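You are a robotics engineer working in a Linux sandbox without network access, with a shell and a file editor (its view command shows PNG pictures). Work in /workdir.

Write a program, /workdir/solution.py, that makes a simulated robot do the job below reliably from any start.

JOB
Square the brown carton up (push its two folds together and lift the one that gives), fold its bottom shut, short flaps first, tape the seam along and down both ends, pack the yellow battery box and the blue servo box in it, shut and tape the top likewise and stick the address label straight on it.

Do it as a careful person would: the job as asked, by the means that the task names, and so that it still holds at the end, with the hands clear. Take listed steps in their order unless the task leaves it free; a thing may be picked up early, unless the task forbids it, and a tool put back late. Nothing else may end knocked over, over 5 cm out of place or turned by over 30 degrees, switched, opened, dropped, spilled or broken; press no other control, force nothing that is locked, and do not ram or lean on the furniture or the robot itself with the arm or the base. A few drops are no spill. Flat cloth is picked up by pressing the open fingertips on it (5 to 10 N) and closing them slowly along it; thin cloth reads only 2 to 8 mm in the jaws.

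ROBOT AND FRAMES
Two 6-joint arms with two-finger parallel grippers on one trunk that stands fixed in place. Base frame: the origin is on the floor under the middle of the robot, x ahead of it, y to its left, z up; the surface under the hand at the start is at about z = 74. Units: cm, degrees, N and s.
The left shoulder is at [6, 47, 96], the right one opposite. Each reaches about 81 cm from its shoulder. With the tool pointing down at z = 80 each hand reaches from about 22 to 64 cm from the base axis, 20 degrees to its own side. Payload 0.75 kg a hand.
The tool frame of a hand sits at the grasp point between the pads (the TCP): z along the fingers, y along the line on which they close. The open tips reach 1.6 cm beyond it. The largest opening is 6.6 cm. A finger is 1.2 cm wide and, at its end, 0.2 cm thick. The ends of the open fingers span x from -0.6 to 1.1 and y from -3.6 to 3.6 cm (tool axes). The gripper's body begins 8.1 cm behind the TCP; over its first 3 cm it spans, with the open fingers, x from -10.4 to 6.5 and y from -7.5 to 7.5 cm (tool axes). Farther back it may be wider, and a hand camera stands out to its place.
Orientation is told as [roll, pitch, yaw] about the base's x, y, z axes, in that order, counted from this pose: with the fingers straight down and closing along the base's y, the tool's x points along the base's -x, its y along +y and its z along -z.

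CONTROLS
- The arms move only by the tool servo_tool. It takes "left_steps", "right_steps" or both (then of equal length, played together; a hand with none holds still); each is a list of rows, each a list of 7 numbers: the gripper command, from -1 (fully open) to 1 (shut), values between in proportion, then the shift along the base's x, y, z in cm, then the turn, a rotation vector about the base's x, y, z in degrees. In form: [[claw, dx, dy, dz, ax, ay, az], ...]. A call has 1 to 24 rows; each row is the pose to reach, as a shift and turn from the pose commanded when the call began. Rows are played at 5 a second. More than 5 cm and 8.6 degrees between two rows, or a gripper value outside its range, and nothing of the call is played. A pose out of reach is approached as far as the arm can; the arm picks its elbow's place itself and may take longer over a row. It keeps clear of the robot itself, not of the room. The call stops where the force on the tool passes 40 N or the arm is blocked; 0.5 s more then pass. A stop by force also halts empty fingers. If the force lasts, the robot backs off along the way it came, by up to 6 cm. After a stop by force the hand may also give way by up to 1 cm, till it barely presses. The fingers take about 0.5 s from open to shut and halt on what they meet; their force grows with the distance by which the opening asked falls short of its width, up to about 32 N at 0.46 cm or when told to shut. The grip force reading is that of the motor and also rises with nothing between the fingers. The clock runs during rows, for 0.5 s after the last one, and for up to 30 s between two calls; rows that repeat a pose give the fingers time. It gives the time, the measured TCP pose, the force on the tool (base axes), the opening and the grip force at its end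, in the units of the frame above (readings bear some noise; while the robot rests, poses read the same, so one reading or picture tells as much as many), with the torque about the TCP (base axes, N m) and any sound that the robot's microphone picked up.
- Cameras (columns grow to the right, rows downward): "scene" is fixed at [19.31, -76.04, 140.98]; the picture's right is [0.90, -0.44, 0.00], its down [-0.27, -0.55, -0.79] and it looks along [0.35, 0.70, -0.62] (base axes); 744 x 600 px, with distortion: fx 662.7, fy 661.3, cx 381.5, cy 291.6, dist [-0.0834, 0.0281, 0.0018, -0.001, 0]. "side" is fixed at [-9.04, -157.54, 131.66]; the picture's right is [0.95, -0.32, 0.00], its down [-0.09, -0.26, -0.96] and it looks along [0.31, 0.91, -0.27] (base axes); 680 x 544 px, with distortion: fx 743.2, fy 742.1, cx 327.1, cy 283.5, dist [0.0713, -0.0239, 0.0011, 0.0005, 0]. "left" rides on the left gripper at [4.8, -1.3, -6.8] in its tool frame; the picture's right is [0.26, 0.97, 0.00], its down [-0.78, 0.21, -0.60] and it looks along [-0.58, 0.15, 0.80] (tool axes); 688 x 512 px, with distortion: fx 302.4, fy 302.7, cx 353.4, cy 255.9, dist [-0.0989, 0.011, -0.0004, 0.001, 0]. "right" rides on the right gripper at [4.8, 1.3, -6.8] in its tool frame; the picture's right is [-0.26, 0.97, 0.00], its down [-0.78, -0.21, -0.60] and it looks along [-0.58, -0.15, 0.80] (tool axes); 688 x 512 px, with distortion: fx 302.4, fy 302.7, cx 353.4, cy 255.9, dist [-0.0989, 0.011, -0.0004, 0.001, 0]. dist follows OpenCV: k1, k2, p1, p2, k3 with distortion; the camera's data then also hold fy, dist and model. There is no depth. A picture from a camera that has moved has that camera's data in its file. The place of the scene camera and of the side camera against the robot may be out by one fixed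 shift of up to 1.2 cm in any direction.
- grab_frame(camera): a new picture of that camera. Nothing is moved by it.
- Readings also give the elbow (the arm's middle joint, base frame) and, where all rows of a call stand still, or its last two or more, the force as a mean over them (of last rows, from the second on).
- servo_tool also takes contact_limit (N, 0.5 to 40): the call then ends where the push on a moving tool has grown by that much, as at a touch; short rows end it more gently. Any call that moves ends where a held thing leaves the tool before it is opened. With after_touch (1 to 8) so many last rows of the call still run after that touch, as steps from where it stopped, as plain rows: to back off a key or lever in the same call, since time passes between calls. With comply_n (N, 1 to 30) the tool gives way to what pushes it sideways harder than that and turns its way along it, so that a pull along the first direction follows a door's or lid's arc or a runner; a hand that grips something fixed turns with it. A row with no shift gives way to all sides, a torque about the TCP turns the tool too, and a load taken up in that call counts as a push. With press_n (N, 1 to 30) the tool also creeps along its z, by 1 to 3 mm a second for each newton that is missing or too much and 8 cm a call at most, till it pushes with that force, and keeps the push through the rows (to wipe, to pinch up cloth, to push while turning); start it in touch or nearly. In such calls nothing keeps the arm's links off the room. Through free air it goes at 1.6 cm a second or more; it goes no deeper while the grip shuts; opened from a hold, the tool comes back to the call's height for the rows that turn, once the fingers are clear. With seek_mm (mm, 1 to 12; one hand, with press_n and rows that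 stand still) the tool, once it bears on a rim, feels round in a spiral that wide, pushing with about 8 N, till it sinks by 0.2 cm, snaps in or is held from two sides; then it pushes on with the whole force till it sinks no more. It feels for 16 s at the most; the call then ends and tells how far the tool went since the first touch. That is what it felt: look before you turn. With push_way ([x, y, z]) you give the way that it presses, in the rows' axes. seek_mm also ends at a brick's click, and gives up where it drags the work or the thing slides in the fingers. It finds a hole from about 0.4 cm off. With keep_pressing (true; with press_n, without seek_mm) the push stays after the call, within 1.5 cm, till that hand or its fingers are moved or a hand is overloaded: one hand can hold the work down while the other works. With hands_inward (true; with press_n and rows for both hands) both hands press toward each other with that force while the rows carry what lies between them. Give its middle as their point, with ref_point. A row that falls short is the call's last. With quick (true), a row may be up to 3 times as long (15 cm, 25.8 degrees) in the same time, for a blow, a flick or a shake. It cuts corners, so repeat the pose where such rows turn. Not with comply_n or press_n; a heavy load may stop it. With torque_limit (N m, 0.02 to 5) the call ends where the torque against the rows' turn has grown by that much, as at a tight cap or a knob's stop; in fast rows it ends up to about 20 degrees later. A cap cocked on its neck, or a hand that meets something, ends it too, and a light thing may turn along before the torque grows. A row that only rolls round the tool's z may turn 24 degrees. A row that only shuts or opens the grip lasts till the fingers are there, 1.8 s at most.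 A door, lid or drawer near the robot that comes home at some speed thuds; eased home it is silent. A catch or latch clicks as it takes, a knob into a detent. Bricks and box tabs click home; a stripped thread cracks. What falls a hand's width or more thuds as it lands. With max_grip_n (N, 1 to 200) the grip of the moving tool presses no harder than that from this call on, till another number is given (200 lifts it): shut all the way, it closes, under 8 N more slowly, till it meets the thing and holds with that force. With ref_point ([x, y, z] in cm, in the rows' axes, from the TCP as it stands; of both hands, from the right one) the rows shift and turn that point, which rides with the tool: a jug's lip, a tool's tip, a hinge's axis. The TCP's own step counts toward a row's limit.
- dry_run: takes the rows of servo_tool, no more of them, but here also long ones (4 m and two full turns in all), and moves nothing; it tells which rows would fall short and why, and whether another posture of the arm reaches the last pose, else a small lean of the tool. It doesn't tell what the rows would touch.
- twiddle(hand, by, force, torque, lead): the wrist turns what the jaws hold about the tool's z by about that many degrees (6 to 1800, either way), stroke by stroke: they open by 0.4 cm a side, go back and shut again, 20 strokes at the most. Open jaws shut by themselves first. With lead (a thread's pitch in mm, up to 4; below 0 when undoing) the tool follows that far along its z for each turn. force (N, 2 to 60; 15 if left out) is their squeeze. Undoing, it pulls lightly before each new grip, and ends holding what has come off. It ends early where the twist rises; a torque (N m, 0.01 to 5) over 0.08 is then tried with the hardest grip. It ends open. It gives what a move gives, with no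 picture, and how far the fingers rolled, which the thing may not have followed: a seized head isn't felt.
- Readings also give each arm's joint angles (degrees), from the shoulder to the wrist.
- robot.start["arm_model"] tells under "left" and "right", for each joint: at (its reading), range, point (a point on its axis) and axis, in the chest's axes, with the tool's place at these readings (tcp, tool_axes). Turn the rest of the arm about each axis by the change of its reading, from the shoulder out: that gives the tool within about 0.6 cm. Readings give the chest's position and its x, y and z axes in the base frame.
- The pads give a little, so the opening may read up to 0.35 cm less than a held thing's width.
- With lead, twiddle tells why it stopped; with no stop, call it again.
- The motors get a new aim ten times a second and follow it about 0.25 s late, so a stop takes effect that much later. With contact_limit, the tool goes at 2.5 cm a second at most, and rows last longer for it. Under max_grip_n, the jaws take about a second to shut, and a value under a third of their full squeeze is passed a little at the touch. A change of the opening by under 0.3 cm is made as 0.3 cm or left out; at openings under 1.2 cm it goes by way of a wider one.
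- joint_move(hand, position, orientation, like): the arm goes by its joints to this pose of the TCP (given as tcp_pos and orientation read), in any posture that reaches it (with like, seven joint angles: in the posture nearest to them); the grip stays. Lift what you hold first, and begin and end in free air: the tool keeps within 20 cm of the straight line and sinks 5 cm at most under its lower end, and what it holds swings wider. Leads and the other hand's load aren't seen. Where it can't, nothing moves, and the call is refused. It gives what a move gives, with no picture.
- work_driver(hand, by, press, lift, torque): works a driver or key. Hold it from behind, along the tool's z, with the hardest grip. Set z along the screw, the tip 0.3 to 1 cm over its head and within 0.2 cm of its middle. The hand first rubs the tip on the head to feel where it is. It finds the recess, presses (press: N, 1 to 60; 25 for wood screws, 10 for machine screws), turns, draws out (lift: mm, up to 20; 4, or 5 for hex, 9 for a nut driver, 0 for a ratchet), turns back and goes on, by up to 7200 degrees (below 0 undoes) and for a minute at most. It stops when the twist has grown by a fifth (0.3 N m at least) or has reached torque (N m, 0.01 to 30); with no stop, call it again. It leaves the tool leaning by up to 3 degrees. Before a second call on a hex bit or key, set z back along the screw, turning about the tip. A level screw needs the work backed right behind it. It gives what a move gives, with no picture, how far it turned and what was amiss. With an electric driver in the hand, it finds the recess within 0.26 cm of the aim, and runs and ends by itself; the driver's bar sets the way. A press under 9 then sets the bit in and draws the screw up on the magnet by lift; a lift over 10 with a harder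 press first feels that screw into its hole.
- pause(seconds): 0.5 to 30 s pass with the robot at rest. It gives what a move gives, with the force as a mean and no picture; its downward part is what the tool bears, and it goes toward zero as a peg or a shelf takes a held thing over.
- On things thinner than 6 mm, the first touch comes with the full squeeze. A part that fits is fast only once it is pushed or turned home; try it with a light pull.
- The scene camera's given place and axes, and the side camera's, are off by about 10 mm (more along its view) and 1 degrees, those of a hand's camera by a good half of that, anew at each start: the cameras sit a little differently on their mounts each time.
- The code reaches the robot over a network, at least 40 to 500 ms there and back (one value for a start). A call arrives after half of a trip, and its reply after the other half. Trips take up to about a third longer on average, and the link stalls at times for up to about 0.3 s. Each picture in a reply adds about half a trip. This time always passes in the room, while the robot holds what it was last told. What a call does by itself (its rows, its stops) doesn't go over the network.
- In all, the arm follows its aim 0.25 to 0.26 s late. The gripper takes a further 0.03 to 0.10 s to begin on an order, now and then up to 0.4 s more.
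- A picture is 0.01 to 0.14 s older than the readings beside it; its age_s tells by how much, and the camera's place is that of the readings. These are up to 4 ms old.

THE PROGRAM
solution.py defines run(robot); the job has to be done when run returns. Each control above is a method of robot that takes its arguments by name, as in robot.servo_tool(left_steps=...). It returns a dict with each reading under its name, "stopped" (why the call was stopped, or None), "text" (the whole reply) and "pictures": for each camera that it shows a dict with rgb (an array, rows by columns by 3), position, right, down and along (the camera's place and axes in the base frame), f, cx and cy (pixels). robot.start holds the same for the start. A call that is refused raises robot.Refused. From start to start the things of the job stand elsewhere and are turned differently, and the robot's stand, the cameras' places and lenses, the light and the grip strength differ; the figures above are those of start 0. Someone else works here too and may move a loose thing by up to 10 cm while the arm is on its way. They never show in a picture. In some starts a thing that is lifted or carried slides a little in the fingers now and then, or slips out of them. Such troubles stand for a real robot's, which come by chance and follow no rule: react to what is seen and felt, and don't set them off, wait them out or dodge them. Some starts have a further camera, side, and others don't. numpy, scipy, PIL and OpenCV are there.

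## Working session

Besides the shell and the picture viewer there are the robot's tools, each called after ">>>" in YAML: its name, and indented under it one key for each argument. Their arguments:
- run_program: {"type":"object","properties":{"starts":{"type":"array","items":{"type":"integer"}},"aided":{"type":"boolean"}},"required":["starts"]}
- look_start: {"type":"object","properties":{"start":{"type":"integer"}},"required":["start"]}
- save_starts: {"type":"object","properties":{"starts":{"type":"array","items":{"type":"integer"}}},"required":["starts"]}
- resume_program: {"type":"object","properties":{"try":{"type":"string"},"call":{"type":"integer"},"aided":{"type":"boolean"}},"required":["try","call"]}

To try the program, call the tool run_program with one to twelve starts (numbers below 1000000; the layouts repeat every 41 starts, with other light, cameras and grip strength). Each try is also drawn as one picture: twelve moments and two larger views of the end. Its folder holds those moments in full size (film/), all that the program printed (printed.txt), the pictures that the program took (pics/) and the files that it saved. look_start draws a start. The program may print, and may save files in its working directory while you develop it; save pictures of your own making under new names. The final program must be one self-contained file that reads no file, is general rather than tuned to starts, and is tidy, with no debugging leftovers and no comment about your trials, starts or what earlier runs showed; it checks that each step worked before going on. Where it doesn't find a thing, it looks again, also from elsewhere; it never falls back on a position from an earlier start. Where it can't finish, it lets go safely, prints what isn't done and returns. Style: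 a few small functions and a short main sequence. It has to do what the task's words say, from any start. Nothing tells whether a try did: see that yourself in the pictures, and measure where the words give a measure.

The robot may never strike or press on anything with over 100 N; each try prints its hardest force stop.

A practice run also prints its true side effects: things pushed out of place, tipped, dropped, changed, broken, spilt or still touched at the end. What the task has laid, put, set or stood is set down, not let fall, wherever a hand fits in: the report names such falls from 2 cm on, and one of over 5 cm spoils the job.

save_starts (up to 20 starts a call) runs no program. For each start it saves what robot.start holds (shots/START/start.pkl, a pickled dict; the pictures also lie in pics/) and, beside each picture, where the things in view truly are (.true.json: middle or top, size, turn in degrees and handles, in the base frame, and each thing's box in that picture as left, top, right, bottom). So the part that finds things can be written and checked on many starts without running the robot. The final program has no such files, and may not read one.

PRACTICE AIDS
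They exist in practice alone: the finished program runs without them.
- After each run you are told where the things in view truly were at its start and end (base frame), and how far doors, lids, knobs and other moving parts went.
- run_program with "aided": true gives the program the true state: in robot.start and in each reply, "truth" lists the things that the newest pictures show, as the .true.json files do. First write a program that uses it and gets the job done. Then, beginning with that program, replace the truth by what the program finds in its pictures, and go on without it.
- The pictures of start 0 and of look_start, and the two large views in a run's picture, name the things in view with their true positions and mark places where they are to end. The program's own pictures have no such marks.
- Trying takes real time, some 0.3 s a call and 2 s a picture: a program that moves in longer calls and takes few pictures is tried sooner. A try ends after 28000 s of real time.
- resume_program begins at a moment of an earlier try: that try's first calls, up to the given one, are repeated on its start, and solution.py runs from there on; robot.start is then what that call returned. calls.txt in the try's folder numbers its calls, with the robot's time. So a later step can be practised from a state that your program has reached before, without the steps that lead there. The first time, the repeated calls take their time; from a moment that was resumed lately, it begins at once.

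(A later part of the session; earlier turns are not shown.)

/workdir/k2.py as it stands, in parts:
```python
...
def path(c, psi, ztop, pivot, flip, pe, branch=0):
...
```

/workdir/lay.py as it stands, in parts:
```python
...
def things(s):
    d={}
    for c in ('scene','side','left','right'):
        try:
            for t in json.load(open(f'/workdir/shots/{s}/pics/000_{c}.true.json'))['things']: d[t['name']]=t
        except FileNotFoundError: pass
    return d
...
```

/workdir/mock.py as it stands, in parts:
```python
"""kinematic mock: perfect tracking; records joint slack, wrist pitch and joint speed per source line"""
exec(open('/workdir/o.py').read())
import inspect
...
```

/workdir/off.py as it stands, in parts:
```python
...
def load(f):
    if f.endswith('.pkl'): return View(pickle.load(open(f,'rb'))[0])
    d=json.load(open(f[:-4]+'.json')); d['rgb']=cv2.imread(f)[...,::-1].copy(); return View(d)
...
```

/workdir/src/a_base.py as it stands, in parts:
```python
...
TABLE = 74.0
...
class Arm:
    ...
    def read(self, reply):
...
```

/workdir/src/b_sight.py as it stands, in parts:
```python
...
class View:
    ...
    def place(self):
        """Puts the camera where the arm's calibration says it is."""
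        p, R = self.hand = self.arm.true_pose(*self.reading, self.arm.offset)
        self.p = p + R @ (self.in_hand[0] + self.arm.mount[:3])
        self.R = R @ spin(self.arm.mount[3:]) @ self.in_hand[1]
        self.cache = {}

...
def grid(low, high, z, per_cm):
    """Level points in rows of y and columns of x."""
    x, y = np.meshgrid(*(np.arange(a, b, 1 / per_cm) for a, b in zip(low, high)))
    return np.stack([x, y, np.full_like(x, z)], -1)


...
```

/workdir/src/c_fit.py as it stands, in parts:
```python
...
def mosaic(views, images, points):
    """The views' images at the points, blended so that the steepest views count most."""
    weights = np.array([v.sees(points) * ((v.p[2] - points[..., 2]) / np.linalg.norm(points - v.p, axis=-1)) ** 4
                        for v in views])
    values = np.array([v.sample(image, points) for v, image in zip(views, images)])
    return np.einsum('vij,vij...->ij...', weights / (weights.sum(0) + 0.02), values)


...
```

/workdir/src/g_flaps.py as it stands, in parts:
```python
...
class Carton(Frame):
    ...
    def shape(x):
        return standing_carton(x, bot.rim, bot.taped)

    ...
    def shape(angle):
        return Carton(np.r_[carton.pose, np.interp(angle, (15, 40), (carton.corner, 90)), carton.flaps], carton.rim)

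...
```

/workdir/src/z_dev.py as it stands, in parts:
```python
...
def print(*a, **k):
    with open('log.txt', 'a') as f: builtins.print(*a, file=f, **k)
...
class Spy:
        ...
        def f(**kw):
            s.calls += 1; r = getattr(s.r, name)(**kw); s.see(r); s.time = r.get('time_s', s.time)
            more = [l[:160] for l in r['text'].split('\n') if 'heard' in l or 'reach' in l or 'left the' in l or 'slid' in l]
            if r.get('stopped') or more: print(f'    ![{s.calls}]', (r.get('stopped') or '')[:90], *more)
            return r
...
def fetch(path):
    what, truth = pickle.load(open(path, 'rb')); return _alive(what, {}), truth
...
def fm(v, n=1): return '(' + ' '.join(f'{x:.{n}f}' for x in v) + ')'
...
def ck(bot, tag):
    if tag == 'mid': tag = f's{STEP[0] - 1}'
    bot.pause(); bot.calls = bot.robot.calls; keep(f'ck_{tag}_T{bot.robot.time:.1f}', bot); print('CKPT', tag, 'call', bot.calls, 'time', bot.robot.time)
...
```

```bash
cd /workdir && sed -n 110,219p src/e_clear.py; sed -n 95,215p src/b_sight.py
```

```text
def clearance(bot, points, but):
    """How far the points keep from the table and from the things on it, but one."""
    shapes = [('label', LABEL), ('label', FEEDER[1:]), ('gun', HANDLE), ('gun', block((17.5, 12.5, 5.5), (6.6, 0))),
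              ('carton', block((LENGTH + 1, WIDTH + 1, ON_FLAPS if bot.rim else 0)))]
    gaps = [points[:, 2] - TABLE + 0.5]
    for name, faces in shapes + [(colour, block(size)) for colour, size in BOXES.items()]:
        if name != but and faces[..., 2].max() > 0 and bot.places[name] is not None:
            local = Frame(bot.places[name]).local(points)
            gaps.append(np.maximum(faces.min((0, 1)) - local, local - faces.max((0, 1))).max(1))
    return np.min(gaps)


def box_hold(box, colour, foot, pitch, shift=0.0, roll=0.0):
    """The hand's pose on a box that it takes across, tipped along the box by pitch and across it by roll."""
    R = turn(box.u, roll) @ turn(box.v, pitch) @ turn(UP, box.pose[2]) @ DOWN
    return box.at(shift, 0, foot + BOXES[colour][2] - 1.6), R


def over_box(p, R):
    """Where the hand comes from to take a box at this pose."""
    return point(p - 8 * R[:, 2], p[2] + 12)


def plan_grasp(bot, colour, foot):
    """The hand and its hold that take a box most upright and clear of other things; best the right hand."""
    options = []
    for arm, half, pitch, roll, shift in itertools.product(bot.arms, (0, 180), range(-45, 46, 15), range(-20, 21, 10),
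                                                           (0, -1, 1)):
        box, hold = Frame(bot.places[colour] + (0, 0, half)), (pitch, shift * (BOXES[colour][0] / 4 - 0.7))
        p, R = box_hold(box, colour, foot, *hold, roll)
        if arm.ease([(p, R), (p - 7 * R[:, 2], R), (over_box(p, R), R)]) > 5:
            hand = np.concatenate([hand_points(p - back * R[:, 2], R, BOXES[colour][1] + 1.6) for back in (0, 2)])
            cost = abs(pitch) / 12 + abs(roll) / 4 + abs(shift) + 5 * (arm is bot.L) + abs(arm.joints(p, R)[5]) / 200
            options.append((cost + 15 * max(0, 1 - clearance(bot, hand, colour)), arm, box, hold, roll))
    if not options:
        raise Trouble(f'the {colour} box is out of reach')
    print('   grasp', [(round(o[0], 1), o[1].side, o[3], o[4]) for o in sorted(options, key=lambda o: o[0])[:2]])  #DEV
    return min(options, key=lambda o: o[0])[1:]


def pick_box(bot, colour, foot, plan=plan_grasp):
    """Finds a box and lifts it a little. Gives the hand and its hold."""
    size = BOXES[colour]
    for _ in range(4):
        locate(bot, colour, lambda views: find_box(views, colour, foot))
        arm, box, hold, roll = plan(bot, colour, foot)
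        p, R = box_hold(box, colour, foot, *hold, roll)
        make_way(bot, arm)
        bot.travel({arm: (over_box(p, R), R, OPEN)})
        bot.reach({arm: [(p - 7 * R[:, 2],)]})
        seen = best_fit([photo(bot, arm)], block(size, foot=foot), [box.pose])
        if seen is not None and np.all(np.abs(seen - box.pose) < (1, 1, 8)):
            p, R = box_hold(Frame(seen), colour, foot, *hold, roll)
            bot.reach({arm: [(p - 3.5 * R[:, 2], R, size[1] + 1.6)]})
            bot.check(bot.move(arm, p, step=0.8))
            if abs(bot.grip(arm, SHUT, 15) - size[1]) > 0.6:
                raise Trouble(f'the {colour} box is not in the fingers')
            back = -heading(bot.places['label'][2] + 90)
            bot.check(bot.go({arm: [(p + 3 * UP,), (p + 3.5 * UP + 1.5 * back,), (p + 4.5 * UP + 2 * back,)]}, step=1))
            return arm, hold
    raise Trouble(f'the {colour} box is not where it was seen')


def put_box(bot, arm, colour, hold, places):
    """Carries the box low to the first of the places (pose, foot) that the hand reaches well, and sets it down."""
    start = arm.aim, arm.aim_R, arm.grip
    for pose, foot in places:
        p, R = box_hold(Frame(pose), colour, foot, *hold)
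        path = interpolate({arm: start}, {arm: [(point(p, arm.aim[2]), R), (p + 2 * UP,)]}, 2, 4)[arm]
        if arm.ease(path, arm.q) > 2:
            bot.check(bot.play({arm: path}, free=True))
            bot.places[colour] = np.array(pose, float)
            bot.land(arm, p, 0.3)
            let_go(bot, arm, BOXES[colour][1] + 1.6)
            return foot
    bot.move(arm, arm.aim - 4.3 * UP, step=1)
    raise Trouble(f'there is no way to carry the {colour} box')


def handover_places(bot, colour):
    """Free places that both hands reach, wholly on the flat carton or wholly off it."""
    carton, options = Frame(bot.places['carton']), []
    for pose in itertools.product(range(30, 42, 2), range(-8, 9, 2), range(-180, 180, 30)):
        corners = placed(block(np.add(BOXES[colour], (1, 1, 0))), np.array([pose]))[0, 0]
        on = np.all(np.abs(carton.local(corners)[:, :2] - (7, 0)) < (17, 11.5), axis=1)
        if corners[:, 0].min() > 27 and clearance(bot, np.vstack([corners, corners.mean(0)]) - UP, colour) > 2:
            far = np.hypot(pose[0] - 6, abs(pose[1]) + 47)
            options.append((far + 12 * (on.any() and not on.all()) + abs(wrap(pose[2] - 40, 180)) / 30, pose, on.mean()))
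    return [(pose, 1.1 * share) for _, pose, share in sorted(options)]


def park_box(bot, colour):
    """Takes a box out of the way to where the right hand can fetch it, by way of the left hand if need be."""
    foot = 0.0
    for _ in range(3):
        arm, hold = pick_box(bot, colour, foot)
        if arm is bot.R:
            x, y, way = bot.parking[colour]
            put_box(bot, arm, colour, hold, [((x, y, way + a + half), 0.0) for a in (0, 20, -20, 45, 90) for half in (0, 180)])
            return
        foot = put_box(bot, arm, colour, hold, handover_places(bot, colour))
    raise Trouble(f'the right hand does not get at the {colour} box')


def park_boxes(bot):
    for colour in sorted(BOXES, key=lambda c: bot.places[c][0] + bot.places[c][1]):
        if bot.places[colour][1] > bot.parking[colour][1] + 3:
            park_box(bot, colour)
    found, descriptors = cv2.SIFT_create(contrastThreshold=0.006).detectAndCompute(image, mask)
    best = np.argsort([-f.response for f in found])[:2500]
    places = np.array([point(low + np.array(found[k].pt) / per_cm - 0.25 / per_cm, TABLE) for k in best])
    return places, view.rays(view.project(places)), descriptors[best]


def matched_rays(views):
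    """For features that look alike in two views: the views' numbers, the rays, and whether they fit a plane."""
    features, out = [table_features(v) for v in views], []
    for (i, a), (j, b) in itertools.combinations(enumerate(features), 2):
        pairs = np.array([(m.queryIdx, m.trainIdx) for m, other in cv2.BFMatcher().knnMatch(a[2], b[2], k=2)
                          if m.distance < 0.85 * other.distance], int).reshape(-1, 2)
        pairs = pairs[np.linalg.norm(a[0][pairs[:, 0]] - b[0][pairs[:, 1]], axis=1) < 10]
        if len(pairs) >= 10:
            good = cv2.findHomography(a[0][pairs[:, 0], :2], b[0][pairs[:, 1], :2], cv2.RANSAC, 0.3)[1].ravel()
            out += [(i, j, a[1][m], b[1][n], bool(g) and good.sum() >= 12) for (m, n), g in zip(pairs, good)]
    return [np.array(column) for column in zip(*out)]


def calibrate(arms, views):
    """Finds the joints' offsets and the cameras' mounts at which all views agree. Gives what is left of the error."""
    first, second, first_ray, second_ray, use = matched_rays(views)
    spread = np.tile([1, 0.25, 0.25, 3, 3, 3, 0.7, 0.7, 0.9, 0.5, 0.5, 0.5], 2)

    def meeting(x):
        """How far each two rays miss each other, how high over the table they meet, and at what angle."""
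        for arm, part in zip(arms, x.reshape(2, 2, 6)):
            arm.offset, arm.mount = part
        for v in views:
            v.place()
        places, axes = np.array([v.p for v in views]), np.array([v.R for v in views])
        ways = [np.einsum('nij,nj->ni', axes[k], ray) for k, ray in ((first, first_ray), (second, second_ray))]
        slopes = [w[:, :2] / w[:, 2:] for w in ways]
        hits = [places[k, :2] + s * (TABLE - places[k, 2:]) for k, s in zip((first, second), slopes)]
        gap, parallax = hits[0] - hits[1], slopes[0] - slopes[1]
        angle = np.linalg.norm(parallax, axis=1)
        return ((gap[:, 0] * parallax[:, 1] - gap[:, 1] * parallax[:, 0]) / angle,
                -(gap * parallax).sum(1) / angle ** 2, angle)

    def errors(x, noise, use, level):
        miss, height, angle = meeting(x)
        e = np.concatenate([miss[use], (height * angle)[level]]) / noise
        return np.concatenate([np.sign(e) * np.sqrt(np.log1p(e * e)) * 0.5, x / spread])

    x, level = np.zeros(24), np.zeros_like(use)
    for noise in (1.0, 0.2, 0.1, 0.07, 0.07):
        x = least_squares(errors, x, args=(noise, use, level), x_scale=spread, max_nfev=10).x
        miss, height, angle = meeting(x)
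        if noise < 1:
            use = (np.abs(miss) < 0.3) & (height > -1.5) & (height < 12)
            heights = np.arange(-1.5, 1.5, 0.02)
            density = np.exp(-((height[use & (angle > 0.3), None] - heights) / 0.15) ** 2).sum(0)
            peaks = (density == ndimage.maximum_filter1d(density, 31)) & (density > 0.35 * density.max())
            level = use & (np.abs(height - heights[peaks][0]) < 0.2 + 0.05 / angle) & (angle > 0.2)
    print('CAL', use.sum(), level.sum(), np.bincount(np.r_[first[use], second[use]]), np.median(np.abs(miss[use])).round(3), heights[peaks], '\n', x.reshape(2, 12))  #DEV
    return np.median(np.abs(miss[use]))


def photo(bot, arm):
    return View(bot.robot.grab_frame(camera=arm.side)['pictures'][arm.side], arm)


def look(bot, arm, target, distance, *sights):
    """Pictures of the target from that distance, looking about along each sight. The hand starts high and empty."""
    views, mirror = [], np.array([1, arm.mirror[0], 1])
    for sight in sights or [-UP]:
        options = []
        for lean, roll in itertools.product((0, 0.2, 0.4, 0.7), range(0, 360, 20)):
            way = unit(unit(sight) + lean * heading(bearing(target - arm.shoulder)))
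            R = turn(way, roll) @ tool(way, Y) @ tool(SIGHT * mirror, Y).T
            p = target - distance * way - R @ (CAMERA * mirror)
            q, hand = arm.joints(p, R), hand_points(p, R)
            free = np.all((hand[:, 0] < 60) & ((hand[:, 0] > 20) | (hand[:, 2] > 93)))
            if free and arm.slack(p, R) > 6 and q[4] > 15 and abs(q[3]) < 100:
                options.append((np.abs(q - arm.q).sum() + 500 * lean, p, R))
        if options:
            _, p, R = min(options, key=lambda o: o[0])
            bot.travel({arm: (p, R, OPEN)})
            bot.pause()
            views.append(photo(bot, arm))
    if not views:
        raise Trouble('there is no place to look from')
    keep('look', views)  #DEV
    return views


def rise(bot, *arms, height=95):
    """The hands go up: straight, or with the fingers turning down where the wrist would lock on that way."""
    for arm in arms:
        p, R = point(arm.aim, max(arm.aim[2], height)), arm.aim_R
        while np.linalg.norm(arm.wrist(p, R)) > 60.2:
            p = p - 0.5 * heading(bearing(p - arm.shoulder))
        if arm.ease([(stop, R) for stop in np.linspace(arm.aim, p, 12)], arm.q) > 5 or R[2, 2] < -0.9:
            bot.check(bot.move(arm, p, free=True))
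        else:
            bot.travel({arm: (p, spin(45 * np.cross(R[:, 2], -UP)) @ R, arm.grip)})


def stand_aside(bot, *arms):
    """The hands rise and go to the sides."""
    rise(bot, *arms)
    bot.travel({arm: (np.array(ASIDE[arm.side], float), DOWN, OPEN) for arm in arms})


def survey(bot):
    """Looks over the table with both hands, and calibrates them on what they see."""
    views = []
    stand_aside(bot, *bot.arms)
    for arm in bot.arms:
        for q in SURVEY[arm.side]:
            bot.travel({arm: (*arm.forward(np.array(q, float)), OPEN)})
            bot.pause()
            views.append(photo(bot, arm))
        stand_aside(bot, arm)
    keep('survey', views)  #DEV
    if calibrate(bot.arms, views) > 0.1:
        raise Trouble('the hand cameras do not agree')
    for arm in bot.arms:
        arm.read(bot.reply)
        arm.rest()
    return views
```

```bash
cd /workdir && sed -n 135,156p runs/124_start231/calls.txt | tr '\n' ';'; ls runs/124_start231/film runs/124_start231/pics | tr '\n' ' ' | cut -c1-1500
```

```text
135 355.6 s grab_frame;136 361.2 s servo_tool;137 362.3 s servo_tool;138 363.2 s servo_tool;139 363.4 s grab_frame;140 364.9 s servo_tool;141 366.6 s servo_tool;142 369.3 s servo_tool;143 371.4 s servo_tool;144 377.3 s servo_tool;145 379.0 s servo_tool;146 380.1 s servo_tool;147 381.0 s servo_tool;148 381.9 s servo_tool;149 382.9 s servo_tool;150 383.8 s servo_tool;151 385.9 s servo_tool;152 387.3 s servo_tool;153 388.9 s servo_tool;154 390.2 s servo_tool;155 395.9 s servo_tool;156 401.4 s servo_tool;runs/124_start231/film: 00_0s.png 01_28s.png 02_71s.png 03_95s.png 04_149s.png 05_214s.png 06_302s.png 07_377s.png 08_534s.png 09_638s.png 10_801s.png 11_824s.png  runs/124_start231/pics: 000_left.json 000_left.png 000_right.json 000_right.png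 000_scene.json 000_scene.png 000_side.json 000_side.png 011_left.json 011_left.png 017_left.json 017_left.png 021_left.json 021_left.png 026_left.json 026_left.png 031_left.json 031_left.png 037_left.json 037_left.png 043_left.json 043_left.png 054_right.json 054_right.png 058_right.json 058_right.png 063_right.json 063_right.png 068_right.json 068_right.png 073_right.json 073_right.png 077_right.json 077_right.png 082_right.json 082_right.png 093_right.json 093_right.png 095_right.json 095_right.png 109_right.json 109_right.png 115_left.json 115_left.png 118_left.json 118_left.png 143_right.json 143_right.png 148_right.json 148_right.png 168_left.json 168_left.png 172_left.json 172_left.png 195_right.json 195_right.png 204_left.json 204_left.png 213_right.json 213_right.png 222_left.json 222_left.png 225_left.json 225_left.png 233_right.json 233_right.png 236_right.json 236_right.png 240_right.json 240_right.png 243_right.json 243_right.png 244_scene.json 244_scene.png 245_side.json 245_side.png 246_left.json 246_left.png 247_right.json 247_right.png 254_right.json 254_right.png 263_left.json 263_left.png 272_right.json 272_right.png 280_left.json 280_left.png 284_left.json 284_left.png 291_right.json 291_right.png 294_right.json 294_r
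```

View /workdir/runs/124_start231/film.png

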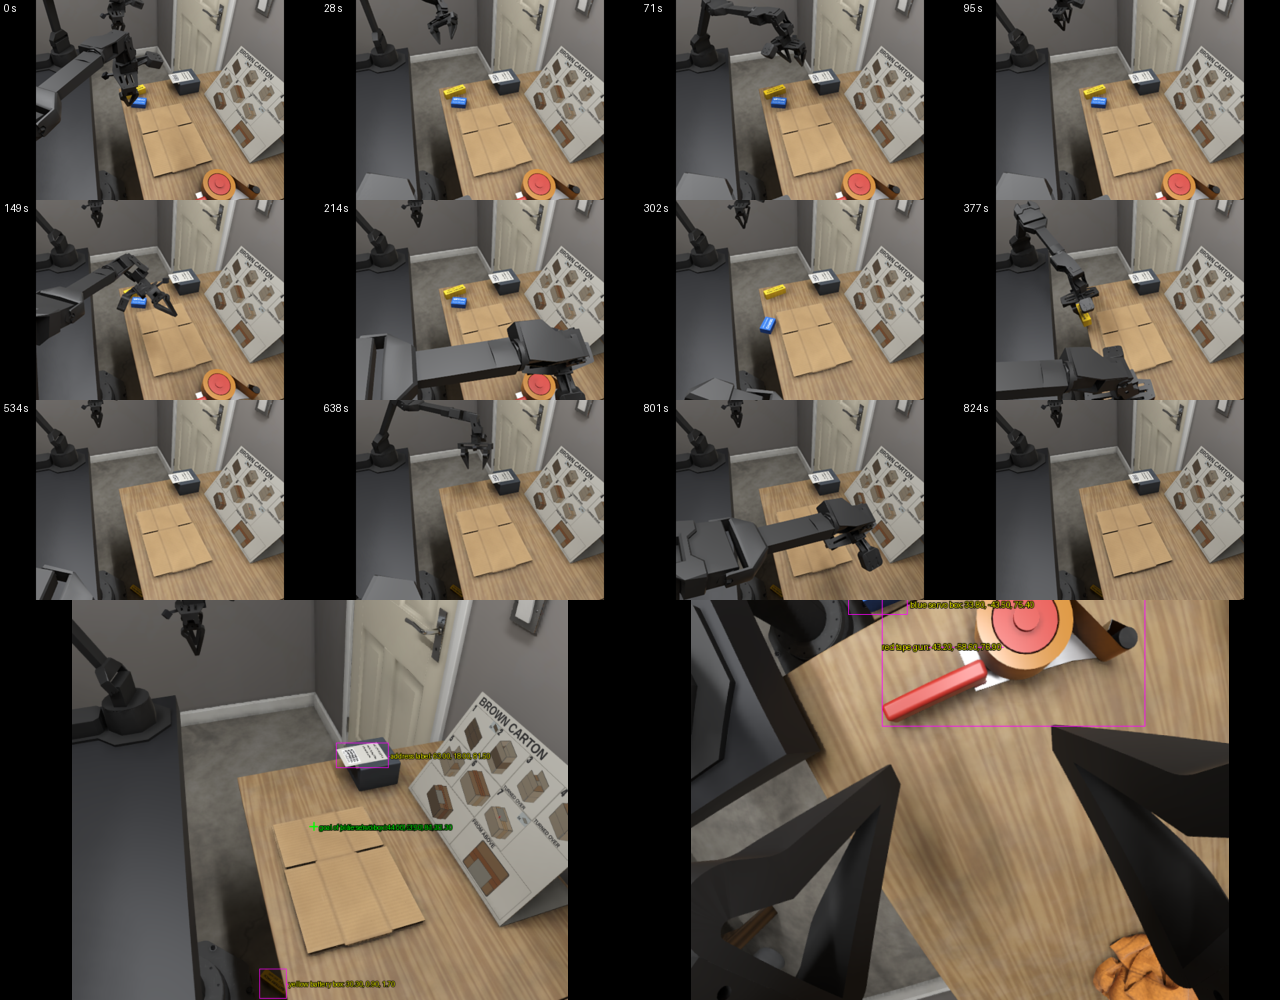

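```bash
cd /workdir
cat lay.py; cat o.py; sed -n 1,94p src/b_sight.py; ls shots | tr '\n' ' '; ls shots/26 shots/26/pics
```

```text
import json,numpy as np
def things(s):
    d={}
    for c in ('scene','side','left','right'):
        try:
            for t in json.load(open(f'/workdir/shots/{s}/pics/000_{c}.true.json'))['things']: d[t['name']]=t
        except FileNotFoundError: pass
    return d
if __name__=='__main__':
  for s in range(41):
    d=things(s)
    if 'brown carton' not in d: print(s,'no carton'); continue
    c=np.array(d['brown carton']['centre'][:2]); a=np.radians(d['brown carton']['yaw']); u=np.array([np.cos(a),np.sin(a)]); h=np.array([-u[1],u[0]])
    f=lambda n:'%5.0f,%4.0f'%((np.array(d[n]['centre'][:2])-c)@u,(np.array(d[n]['centre'][:2])-c)@h) if n in d else '     -    '
    print('%2d c=%4.0f,%4.0f yaw %4.0f'%(s,*c,d['brown carton']['yaw']),'gun',f('red tape gun'),'yel',f('yellow battery box'),'blu',f('blue servo box'),'lab',f('address label'), 'gunxy',d.get('red tape gun',{}).get('centre',[0,0])[:2])
import glob,sys,json
exec(''.join(open(f).read() for f in sorted(glob.glob('/workdir/src/?_*.py')))); print=builtins.print


# ---------------------------------------------------------------- the hand cameras

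CAMERA = np.array([4.8, 1.3, -8.4])         # the right hand's, from the fingertips; the left one's is mirrored
SIGHT = np.array([-0.38, -0.12, 0.92])      # the way in which it sees past the fingers best
ASIDE = {'left': [28, 42, 104], 'right': [30, -56, 102]}
SURVEY = {      # joint angles from which the cameras see the table with the wrists set very differently
    'left': [[7, -19, 140, 74, 40, 104], [9, 10, 93, 35, 96, -12], [40, 30, 74, 41, 89, 1],
             [32, 40, 48, 45, 94, 100], [59, 5, 93, -1, 56, 101], [47, 33, 54, -10, 79, -99],
             [70, 10, 110, -69, 42, -112]],
    'right': [[-35, -19, 136, 63, 68, 84], [-17, 10, 107, 55, 80, 95], [35, -10, 137, 79, 39, 18],
              [31, 29, 72, 31, 90, 14], [40, 31, 53, -17, 99, -110], [54, 30, 75, -52, 93, -121],
              [41, -29, 139, -56, 66, -53]]}


class View:
    """A picture from a hand camera: projects points and casts rays in the base frame."""

    def __init__(self, picture, arm):
        self.arm, self.reading, self.width = arm, arm.reading, arm.width
        self.rgb = np.ascontiguousarray(picture['rgb'])
        self.K = np.array([[picture['f'], 0, picture['cx']], [0, picture.get('fy', picture['f']), picture['cy']],
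                           [0, 0, 1.0]])
        self.dist = np.array(picture.get('dist', np.zeros(5)), float)
        u, _, vt = np.linalg.svd(np.column_stack([picture['right'], picture['down'], picture['along']]))
        _, p, R = arm.reading
        self.in_hand = R.T @ (picture['position'] - p), R.T @ u @ vt
        self.place()

    def place(self):
        """Puts the camera where the arm's calibration says it is."""
        p, R = self.hand = self.arm.true_pose(*self.reading, self.arm.offset)
        self.p = p + R @ (self.in_hand[0] + self.arm.mount[:3])
        self.R = R @ spin(self.arm.mount[3:]) @ self.in_hand[1]
        self.cache = {}

    def project(self, points):
        c = (points - self.p) @ self.R
        x, y = (np.clip(c[..., k] / np.maximum(c[..., 2], 1e-3), -1.7, 1.7) for k in (0, 1))
        k1, k2, p1, p2, k3 = self.dist
        r2 = np.minimum(x * x + y * y, 3.0)
        k = 1 + r2 * (k1 + r2 * (k2 + r2 * k3))
        bent = x * k + 2 * p1 * x * y + p2 * (r2 + 2 * x * x), y * k + p1 * (r2 + 2 * y * y) + 2 * p2 * x * y
        return np.stack(bent, -1) * self.K[[0, 1], [0, 1]] + self.K[:2, 2]

    def rays(self, pixels):
        """In the camera's axes."""
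        flat = cv2.undistortPointsIter(np.reshape(pixels, (-1, 1, 2)).astype(float), self.K, self.dist, None, None,
                                       (cv2.TERM_CRITERIA_COUNT, 25, 0))[:, 0]
        return np.column_stack([flat, np.ones(len(flat))])

    def sample(self, image, points):
        """The image's values where the points are seen; zero outside the picture."""
        pixels = self.project(points).astype(np.float32)
        rows = pixels.reshape(-1, pixels.shape[-2], 2)
        values = np.concatenate([cv2.remap(image, part, None, cv2.INTER_LINEAR)
                                 for part in np.array_split(rows, len(rows) // 30000 + 1)])
        return values.reshape(pixels.shape[:-1] + image.shape[2:])

    def clear(self):
        """A mask of the picture without its rim and the hand's own fingers."""
        if 'clear' not in self.cache:
            mask = np.ones(self.rgb.shape[:2], np.float32)
            for side in (-1, 1):
                outline = (FINGER + self.width / 2 * Y) * [1, side, 1]
                pixels = self.project(self.hand[0] + outline @ self.hand[1].T)
                pixels = np.concatenate([pixels, pixels[-4:] + [side * 150, 400], pixels[-4:] + [0, 400]])
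                cv2.fillConvexPoly(mask, cv2.convexHull(pixels.astype(np.int32)), 0)
            self.cache['clear'] = cv2.erode(mask, np.ones((11, 11)), borderValue=0)
        return self.cache['clear']

    def sees(self, points):
        return self.sample(self.clear(), points) > 0.99

    def edges(self, blur):
        if blur not in self.cache:
            self.cache[blur] = edge_field(self.rgb, self.clear(), blur)
        return self.cache[blur]


def grid(low, high, z, per_cm):
    """Level points in rows of y and columns of x."""
    x, y = np.meshgrid(*(np.arange(a, b, 1 / per_cm) for a, b in zip(low, high)))
    return np.stack([x, y, np.full_like(x, z)], -1)


def table_features(view):
    """Places, rays and descriptors of the features in a view, found as if seen from straight above."""
    low, per_cm = np.array([18, -60]), 11
    points = grid(low, [72, 32], TABLE, per_cm)
    steep = np.linalg.norm(points - view.p, axis=-1) < 1.8 * (view.p[2] - TABLE)
    mask = cv2.erode((view.sees(points) & steep).astype(np.uint8), np.ones((7, 7)))
    image = view.sample(view.rgb[..., 2] // 2 + view.rgb[..., 1] // 2, points)
0 1 10 11 12 13 14 15 16 17 18 19 2 20 21 22 23 24 25 26 27 28 29 3 30 31 32 33 34 35 36 37 38 39 4 40 41 42 5 6 7 8 82 9 shots/26:
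pics
start.pkl

shots/26/pics:
000_left.json
000_left.png
000_left.true.json
000_right.json
000_right.png
000_right.true.json
000_scene.json
000_scene.png
000_scene.true.json
000_side.json
000_side.png
000_side.true.json
```

```bash
cd /workdir && cat > /tmp/ed.py <<'E'
exec(open('/workdir/o.py').read())
from lay import things
# table edge from the fixed scene camera (dev only)
rows=[]; ims=[]
for s in range(41):
    d=things(s); j=json.load(open(f'/workdir/shots/{s}/pics/000_scene.json')); im=cv2.imread(f'/workdir/shots/{s}/pics/000_scene.png')
    P=grid((10,-70),(80,40),74,2); R=np.column_stack([j['right'],j['down'],j['along']]); c=(P-j['position'])@R
    K=np.array([[j['f'],0,j['cx']],[0,j.get('fy',j['f']),j['cy']],[0,0,1]])
    px=cv2.projectPoints(c.reshape(-1,3),np.zeros(3),np.zeros(3),K,np.array(j['dist'],float))[0].reshape(P.shape[:2]+(2,)).astype(np.float32)
    o=cv2.remap(im,px,None,cv2.INTER_LINEAR); o=np.ascontiguousarray(o.transpose(1,0,2)[::-1,::-1])
    for x in (20,30): o[int((80-x)*2),::4]=(0,255,0)
    cv2.putText(o,str(s),(3,18),0,.6,(0,0,255),2); ims.append(o)
    lf=d.get('carton leaflet'); f=lambda n: fm([*d[n]['centre'][:2],d[n]['yaw']],0) if n in d else '-'
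    print(s,'carton',f('brown carton'),'label',f('address label'),'leaf',f('carton leaflet'),'gun',f('red tape gun'))
ims.append(ims[0]*0)
cv2.imwrite('/workdir/v/a.png',np.vstack([np.hstack(ims[i:i+7]) for i in range(0,42,7)]))
E
cd /workdir && PYTHONPATH=. python3 /tmp/ed.py
```

```text
Traceback (most recent call last):
  File "/tmp/ed.py", line 1, in <module>
    exec(open('/workdir/o.py').read())
    ~~~~^^^^^^^^^^^^^^^^^^^^^^^^^^^^^^
  File "<string>", line 2, in <module>
  File "<string>", line 9, in <module>
ModuleNotFoundError: No module named 'cv2'
```

View /workdir/v/a.png

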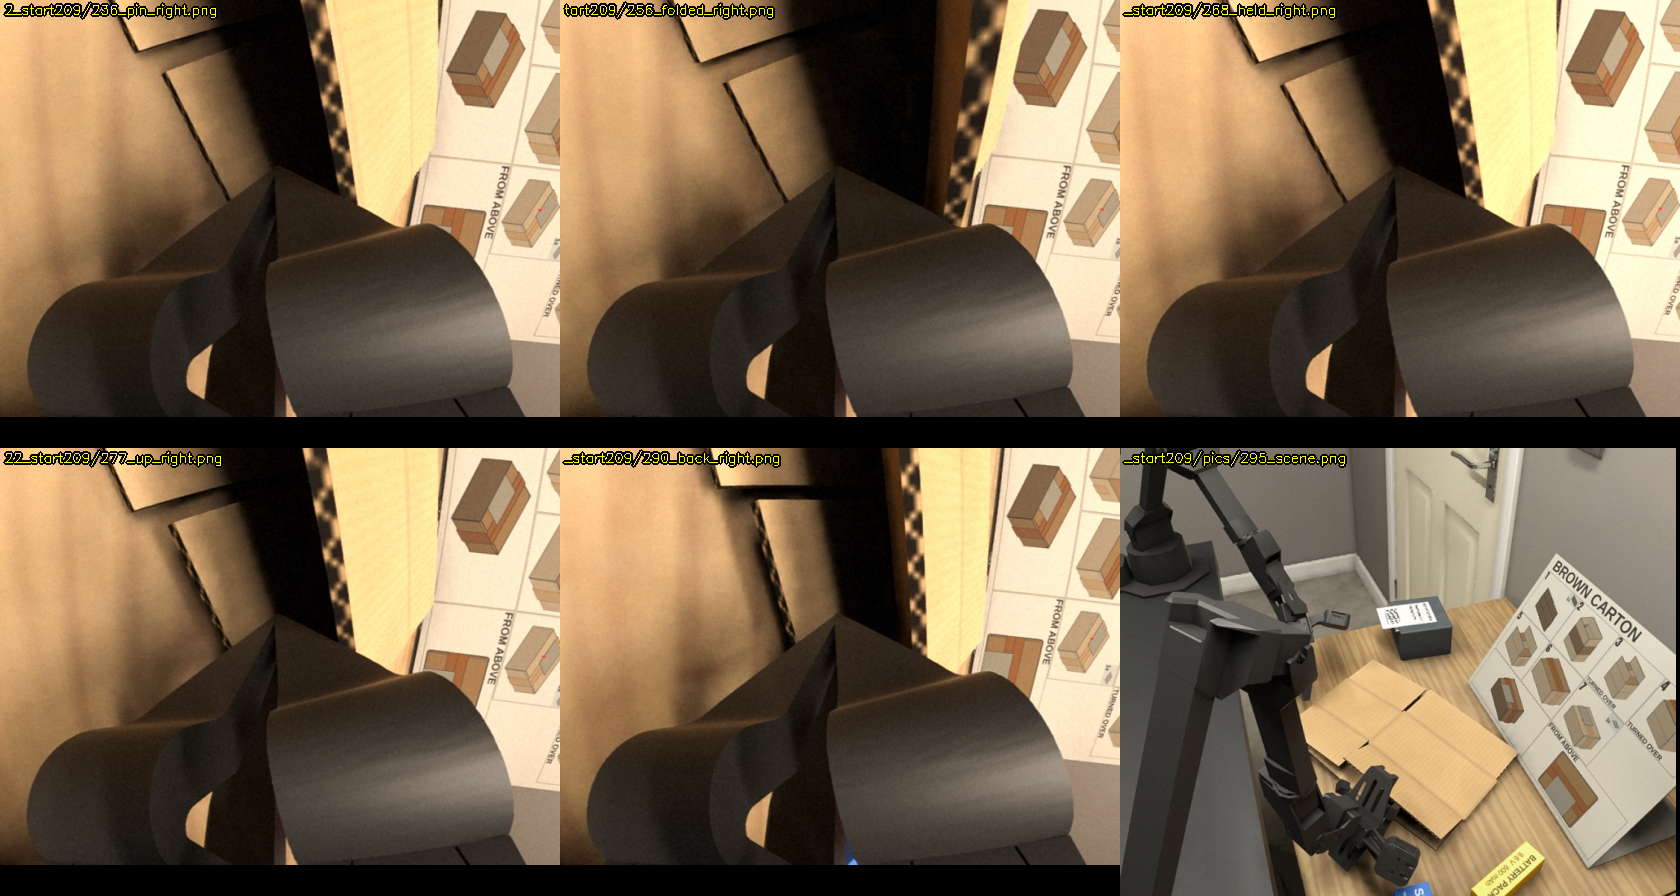

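```bash
cd /workdir && PYTHONPATH=$PYTHONPATH:. python3 /tmp/ed.py
```

```text
0 carton (38 -13 -77) label (54 8 -87) leaf - gun -
1 carton (44 3 -99) label (59 22 -81) leaf - gun (51 -29 -1)
2 carton (41 -9 -98) label (56 14 -99) leaf - gun -
3 carton (43 -8 -84) label (57 14 -89) leaf - gun -
4 carton (44 -9 -113) label (54 13 -98) leaf - gun -
5 carton (43 -22 -83) label (55 -1 -88) leaf - gun (48 -52 -3)
6 carton (46 -5 -105) label (53 18 -88) leaf - gun (48 -38 6)
7 carton (37 -10 -95) label (58 7 -86) leaf - gun -
8 carton (51 -6 -93) label (56 14 -93) leaf - gun -
9 carton (46 -13 -117) label (56 8 -94) leaf - gun (46 -46 -3)
10 carton (43 -15 -101) label (53 8 -90) leaf - gun -
11 carton (37 -12 -93) label (63 8 -90) leaf - gun -
12 carton (40 -10 -77) label (55 13 -86) leaf - gun -
13 carton (37 2 -90) label (52 19 -102) leaf - gun -
14 carton (45 -6 -118) label (60 17 -91) leaf - gun -
15 carton (44 -10 -68) label (64 13 -91) leaf - gun -
16 carton - label (49 1 -98) leaf - gun (44 -51 7)
17 carton (40 -15 -91) label (57 4 -107) leaf - gun (45 -46 0)
18 carton (41 -5 -74) label (56 16 -100) leaf - gun -
19 carton (46 -12 -102) label (63 9 -89) leaf - gun (45 -44 0)
20 carton (41 -11 -86) label (54 9 -87) leaf - gun -
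21 carton (41 -6 -52) label (55 19 -86) leaf - gun -
22 carton (31 -10 -81) label (50 11 -70) leaf - gun -
23 carton (47 -21 -91) label (55 2 -90) leaf - gun -
24 carton (49 -4 -136) label (57 15 -91) leaf - gun -
25 carton (34 -13 -53) label (51 7 -81) leaf - gun -
26 carton (48 -4 -90) label (63 18 -90) leaf - gun -
27 carton (43 -14 -90) label (58 8 -90) leaf - gun -
28 carton (41 -12 -74) label (60 8 -81) leaf - gun -
29 carton (47 -12 -117) label (63 8 -88) leaf - gun (47 -45 9)
30 carton (37 3 -75) label (57 20 -84) leaf - gun -
31 carton (50 -3 -90) label (56 17 -77) leaf - gun (48 -37 -4)
32 carton (43 -14 -90) label (58 8 -90) leaf - gun -
33 carton (43 -14 -86) label (63 8 -87) leaf - gun -
34 carton (28 -4 -86) label (52 19 -97) leaf - gun -
35 carton (47 -16 -87) label (54 7 -108) leaf - gun -
36 carton (43 -14 -78) label (62 9 -88) leaf - gun -
37 carton (41 -15 -89) label (59 9 -97) leaf - gun (45 -45 -1)
38 carton (39 1 -100) label (58 18 -90) leaf - gun -
39 carton (41 -11 -80) label (58 6 -87) leaf - gun -
40 carton (45 -6 -70) label (53 16 -86) leaf - gun -
```

View /workdir/v/a.png

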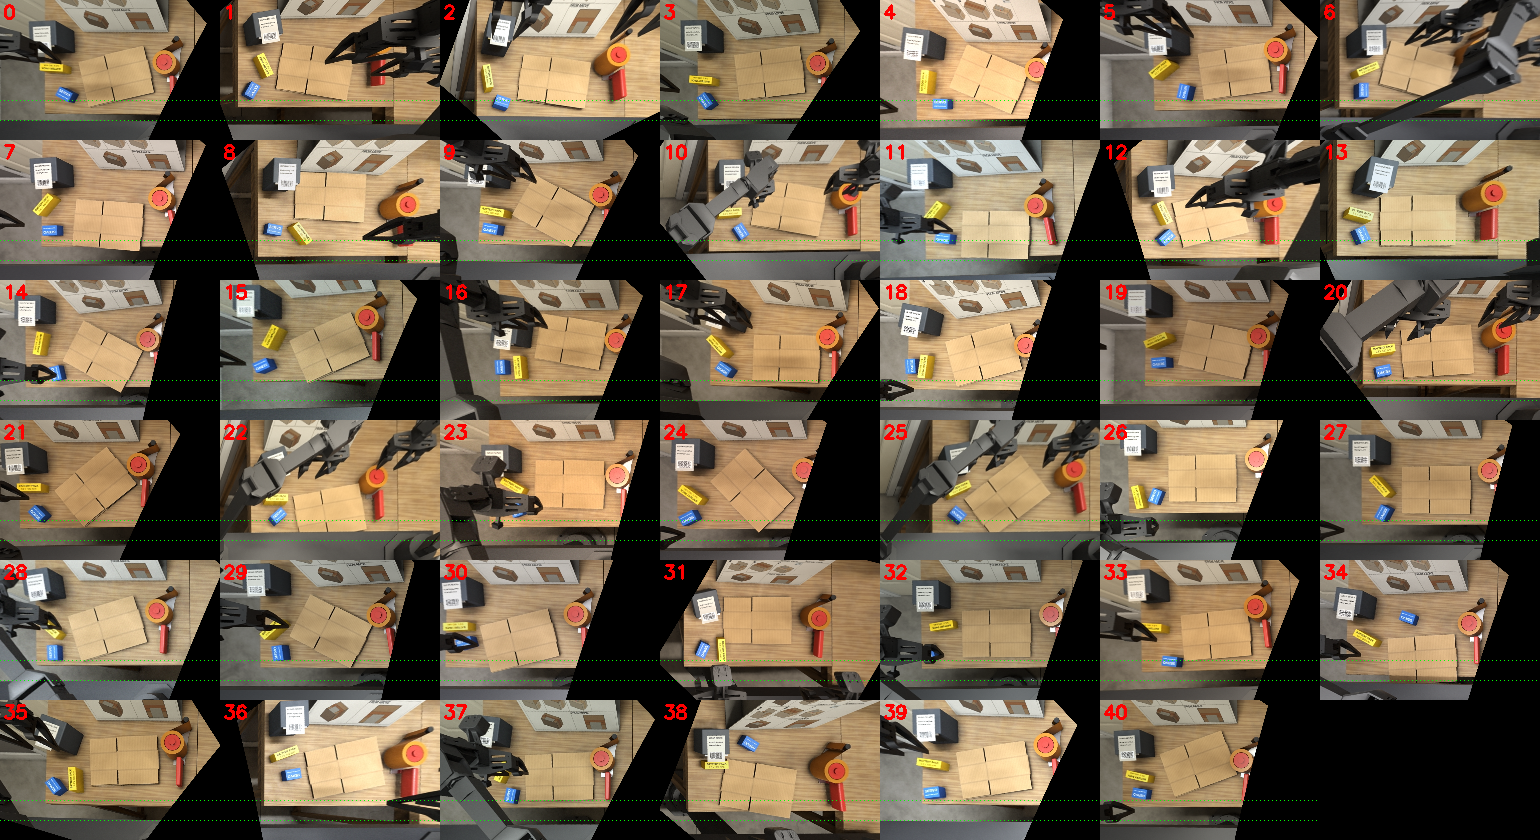

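```bash
cd /workdir && cat > /tmp/ed2.py <<'E'
exec(open('/workdir/o.py').read())
seen={}
for f in sorted(glob.glob('/workdir/runs/1[0-2]?_start*/*_look.pk')+glob.glob('/workdir/runs/1[0-2]?_start*/*_survey.pk')):
    if 'survey' in f: seen[int(f.split('start')[1].split('/')[0])%41]=f
ims=[]
for l,f in sorted(seen.items()):
    views,T=fetch(f); ck=sorted(glob.glob(os.path.dirname(f)+'/*ck_s0*'))
    if not ck: continue
    b=fetch(ck[0])[0]
    for v in views:
        a=b.L if v.arm.side=='left' else b.R; v.arm.offset,v.arm.mount=a.offset,a.mount; v.place()
    P=grid((16,-60),(42,30),TABLE,2.5)
    rgb=mosaic(views,[v.rgb for v in views],P)
    w=mosaic(views,[np.log((v.rgb[...,0]+8.)/(v.rgb[...,2]+8.)).astype(np.float32) for v in views],P)
    prof=np.median(w[(P[:,0,1]>-40)&(P[:,0,1]<8)],axis=0)
    k=np.argmax(np.convolve(prof,[1,1,1,0,-1,-1,-1],'valid'))+3
    print(l,f.split('/')[3],round(P[0,k,0],1),prof[::5][:11].round(1))
    o=np.ascontiguousarray(rgb.transpose(1,0,2)[::-1,::-1,::-1]).clip(0,255).astype(np.uint8); o[len(o)-1-k,::4]=(0,255,0); cv2.putText(o,str(l),(3,14),0,.5,(0,0,255),2); ims.append(o)
while len(ims)%6: ims.append(ims[0]*0)
cv2.imwrite('/workdir/v/a.png',np.vstack([np.hstack(ims[i:i+6]) for i in range(0,len(ims),6)]))
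E
python3 /tmp/ed2.py
```

```text
0 118_start205 20.8 [0.4 0.3 0.3 0.5 0.5 0.4 0.4 0.4 0.4 0.5 0.5]
1 115_start124 25.6 [0.2 0.2 0.2 0.3 0.3 0.4 0.4 0.4 0.5 0.5 0.5]
2 118_start207 21.2 [0.3 0.2 0.3 0.5 0.5 0.5 0.5 0.5 0.6 0.6 0.6]
3 124_start208 21.6 [0.2 0.2 0.2 0.4 0.5 0.5 0.5 0.5 0.5 0.5 0.5]
4 124_start209 21.6 [0.4 0.3 0.3 0.6 0.5 0.5 0.5 0.5 0.5 0.5 0.6]
5 115_start128 26.0 [0.1 0.1 0.1 0.1 0.2 0.2 0.4 0.4 0.4 0.4 0.4]
6 118_start211 25.2 [0.2 0.2 0.2 0.3 0.3 0.4 0.4 0.4 0.4 0.4 0.4]
7 124_start212 26.0 [0.2 0.2 0.2 0.3 0.3 0.5 0.6 0.6 0.5 0.6 0.6]
8 115_start131 20.8 [0.3 0.2 0.3 0.5 0.5 0.5 0.5 0.5 0.5 0.5 0.5]
9 118_start214 25.6 [0.2 0.2 0.2 0.2 0.3 0.4 0.4 0.4 0.4 0.4 0.4]
10 118_start215 21.2 [0.2 0.1 0.2 0.4 0.4 0.4 0.4 0.4 0.4 0.5 0.5]
11 124_start216 25.6 [0.2 0.1 0.1 0.2 0.2 0.4 0.5 0.5 0.5 0.5 0.5]
12 118_start217 20.0 [0.4 0.3 0.4 0.6 0.6 0.6 0.6 0.6 0.7 0.7 0.7]
13 113_start13 20.0 [0.2 0.2 0.3 0.4 0.4 0.5 0.5 0.5 0.5 0.5 0.5]
14 115_start137 25.6 [0.2 0.1 0.2 0.2 0.3 0.4 0.5 0.5 0.5 0.5 0.5]
15 124_start220 30.4 [0.1 0.1 0.1 0.1 0.2 0.2 0.3 0.3 0.4 0.4 0.4]
16 121_start139 21.2 [0.3 0.2 0.3 0.5 0.5 0.5 0.5 0.5 0.5 0.5 0.5]
17 124_start222 26.0 [0.2 0.2 0.2 0.2 0.2 0.4 0.4 0.5 0.5 0.5 0.5]
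18 124_start223 25.2 [0.2 0.2 0.3 0.3 0.3 0.5 0.5 0.5 0.5 0.5 0.5]
19 124_start224 26.4 [0.3 0.2 0.2 0.3 0.3 0.3 0.5 0.5 0.5 0.5 0.6]
20 124_start225 25.6 [0.2 0.2 0.2 0.2 0.2 0.4 0.4 0.5 0.5 0.5 0.5]
21 115_start144 25.6 [0.2 0.2 0.2 0.3 0.3 0.5 0.5 0.5 0.5 0.5 0.5]
22 115_start145 20.4 [0.2 0.2 0.3 0.4 0.5 0.5 0.4 0.5 0.5 0.5 0.5]
23 117_start146 25.6 [0.2 0.2 0.2 0.2 0.2 0.5 0.5 0.4 0.4 0.4 0.5]
24 114_start24 25.6 [0.2 0.1 0.1 0.2 0.2 0.4 0.4 0.4 0.4 0.5 0.5]
25 115_start148 20.0 [0.3 0.2 0.4 0.5 0.5 0.5 0.5 0.6 0.6 0.6 0.6]
26 124_start231 31.6 [0.1 0.1 0.1 0.1 0.1 0.2 0.2 0.2 0.4 0.4 0.4]
27 124_start232 25.6 [0.1 0.1 0.1 0.1 0.1 0.3 0.3 0.3 0.4 0.4 0.4]
28 124_start233 25.6 [0.3 0.2 0.3 0.3 0.3 0.5 0.5 0.6 0.6 0.6 0.6]
30 115_start153 25.2 [0.3 0.2 0.3 0.3 0.4 0.5 0.5 0.5 0.5 0.5 0.5]
34 114_start34 17.2 [0.2 0.5 0.5 0.4 0.4 0.4 0.4 0.4 0.4 0.4 0.4]
38 113_start38 25.6 [0.1 0.1 0.1 0.1 0.2 0.4 0.4 0.4 0.4 0.4 0.4]
```

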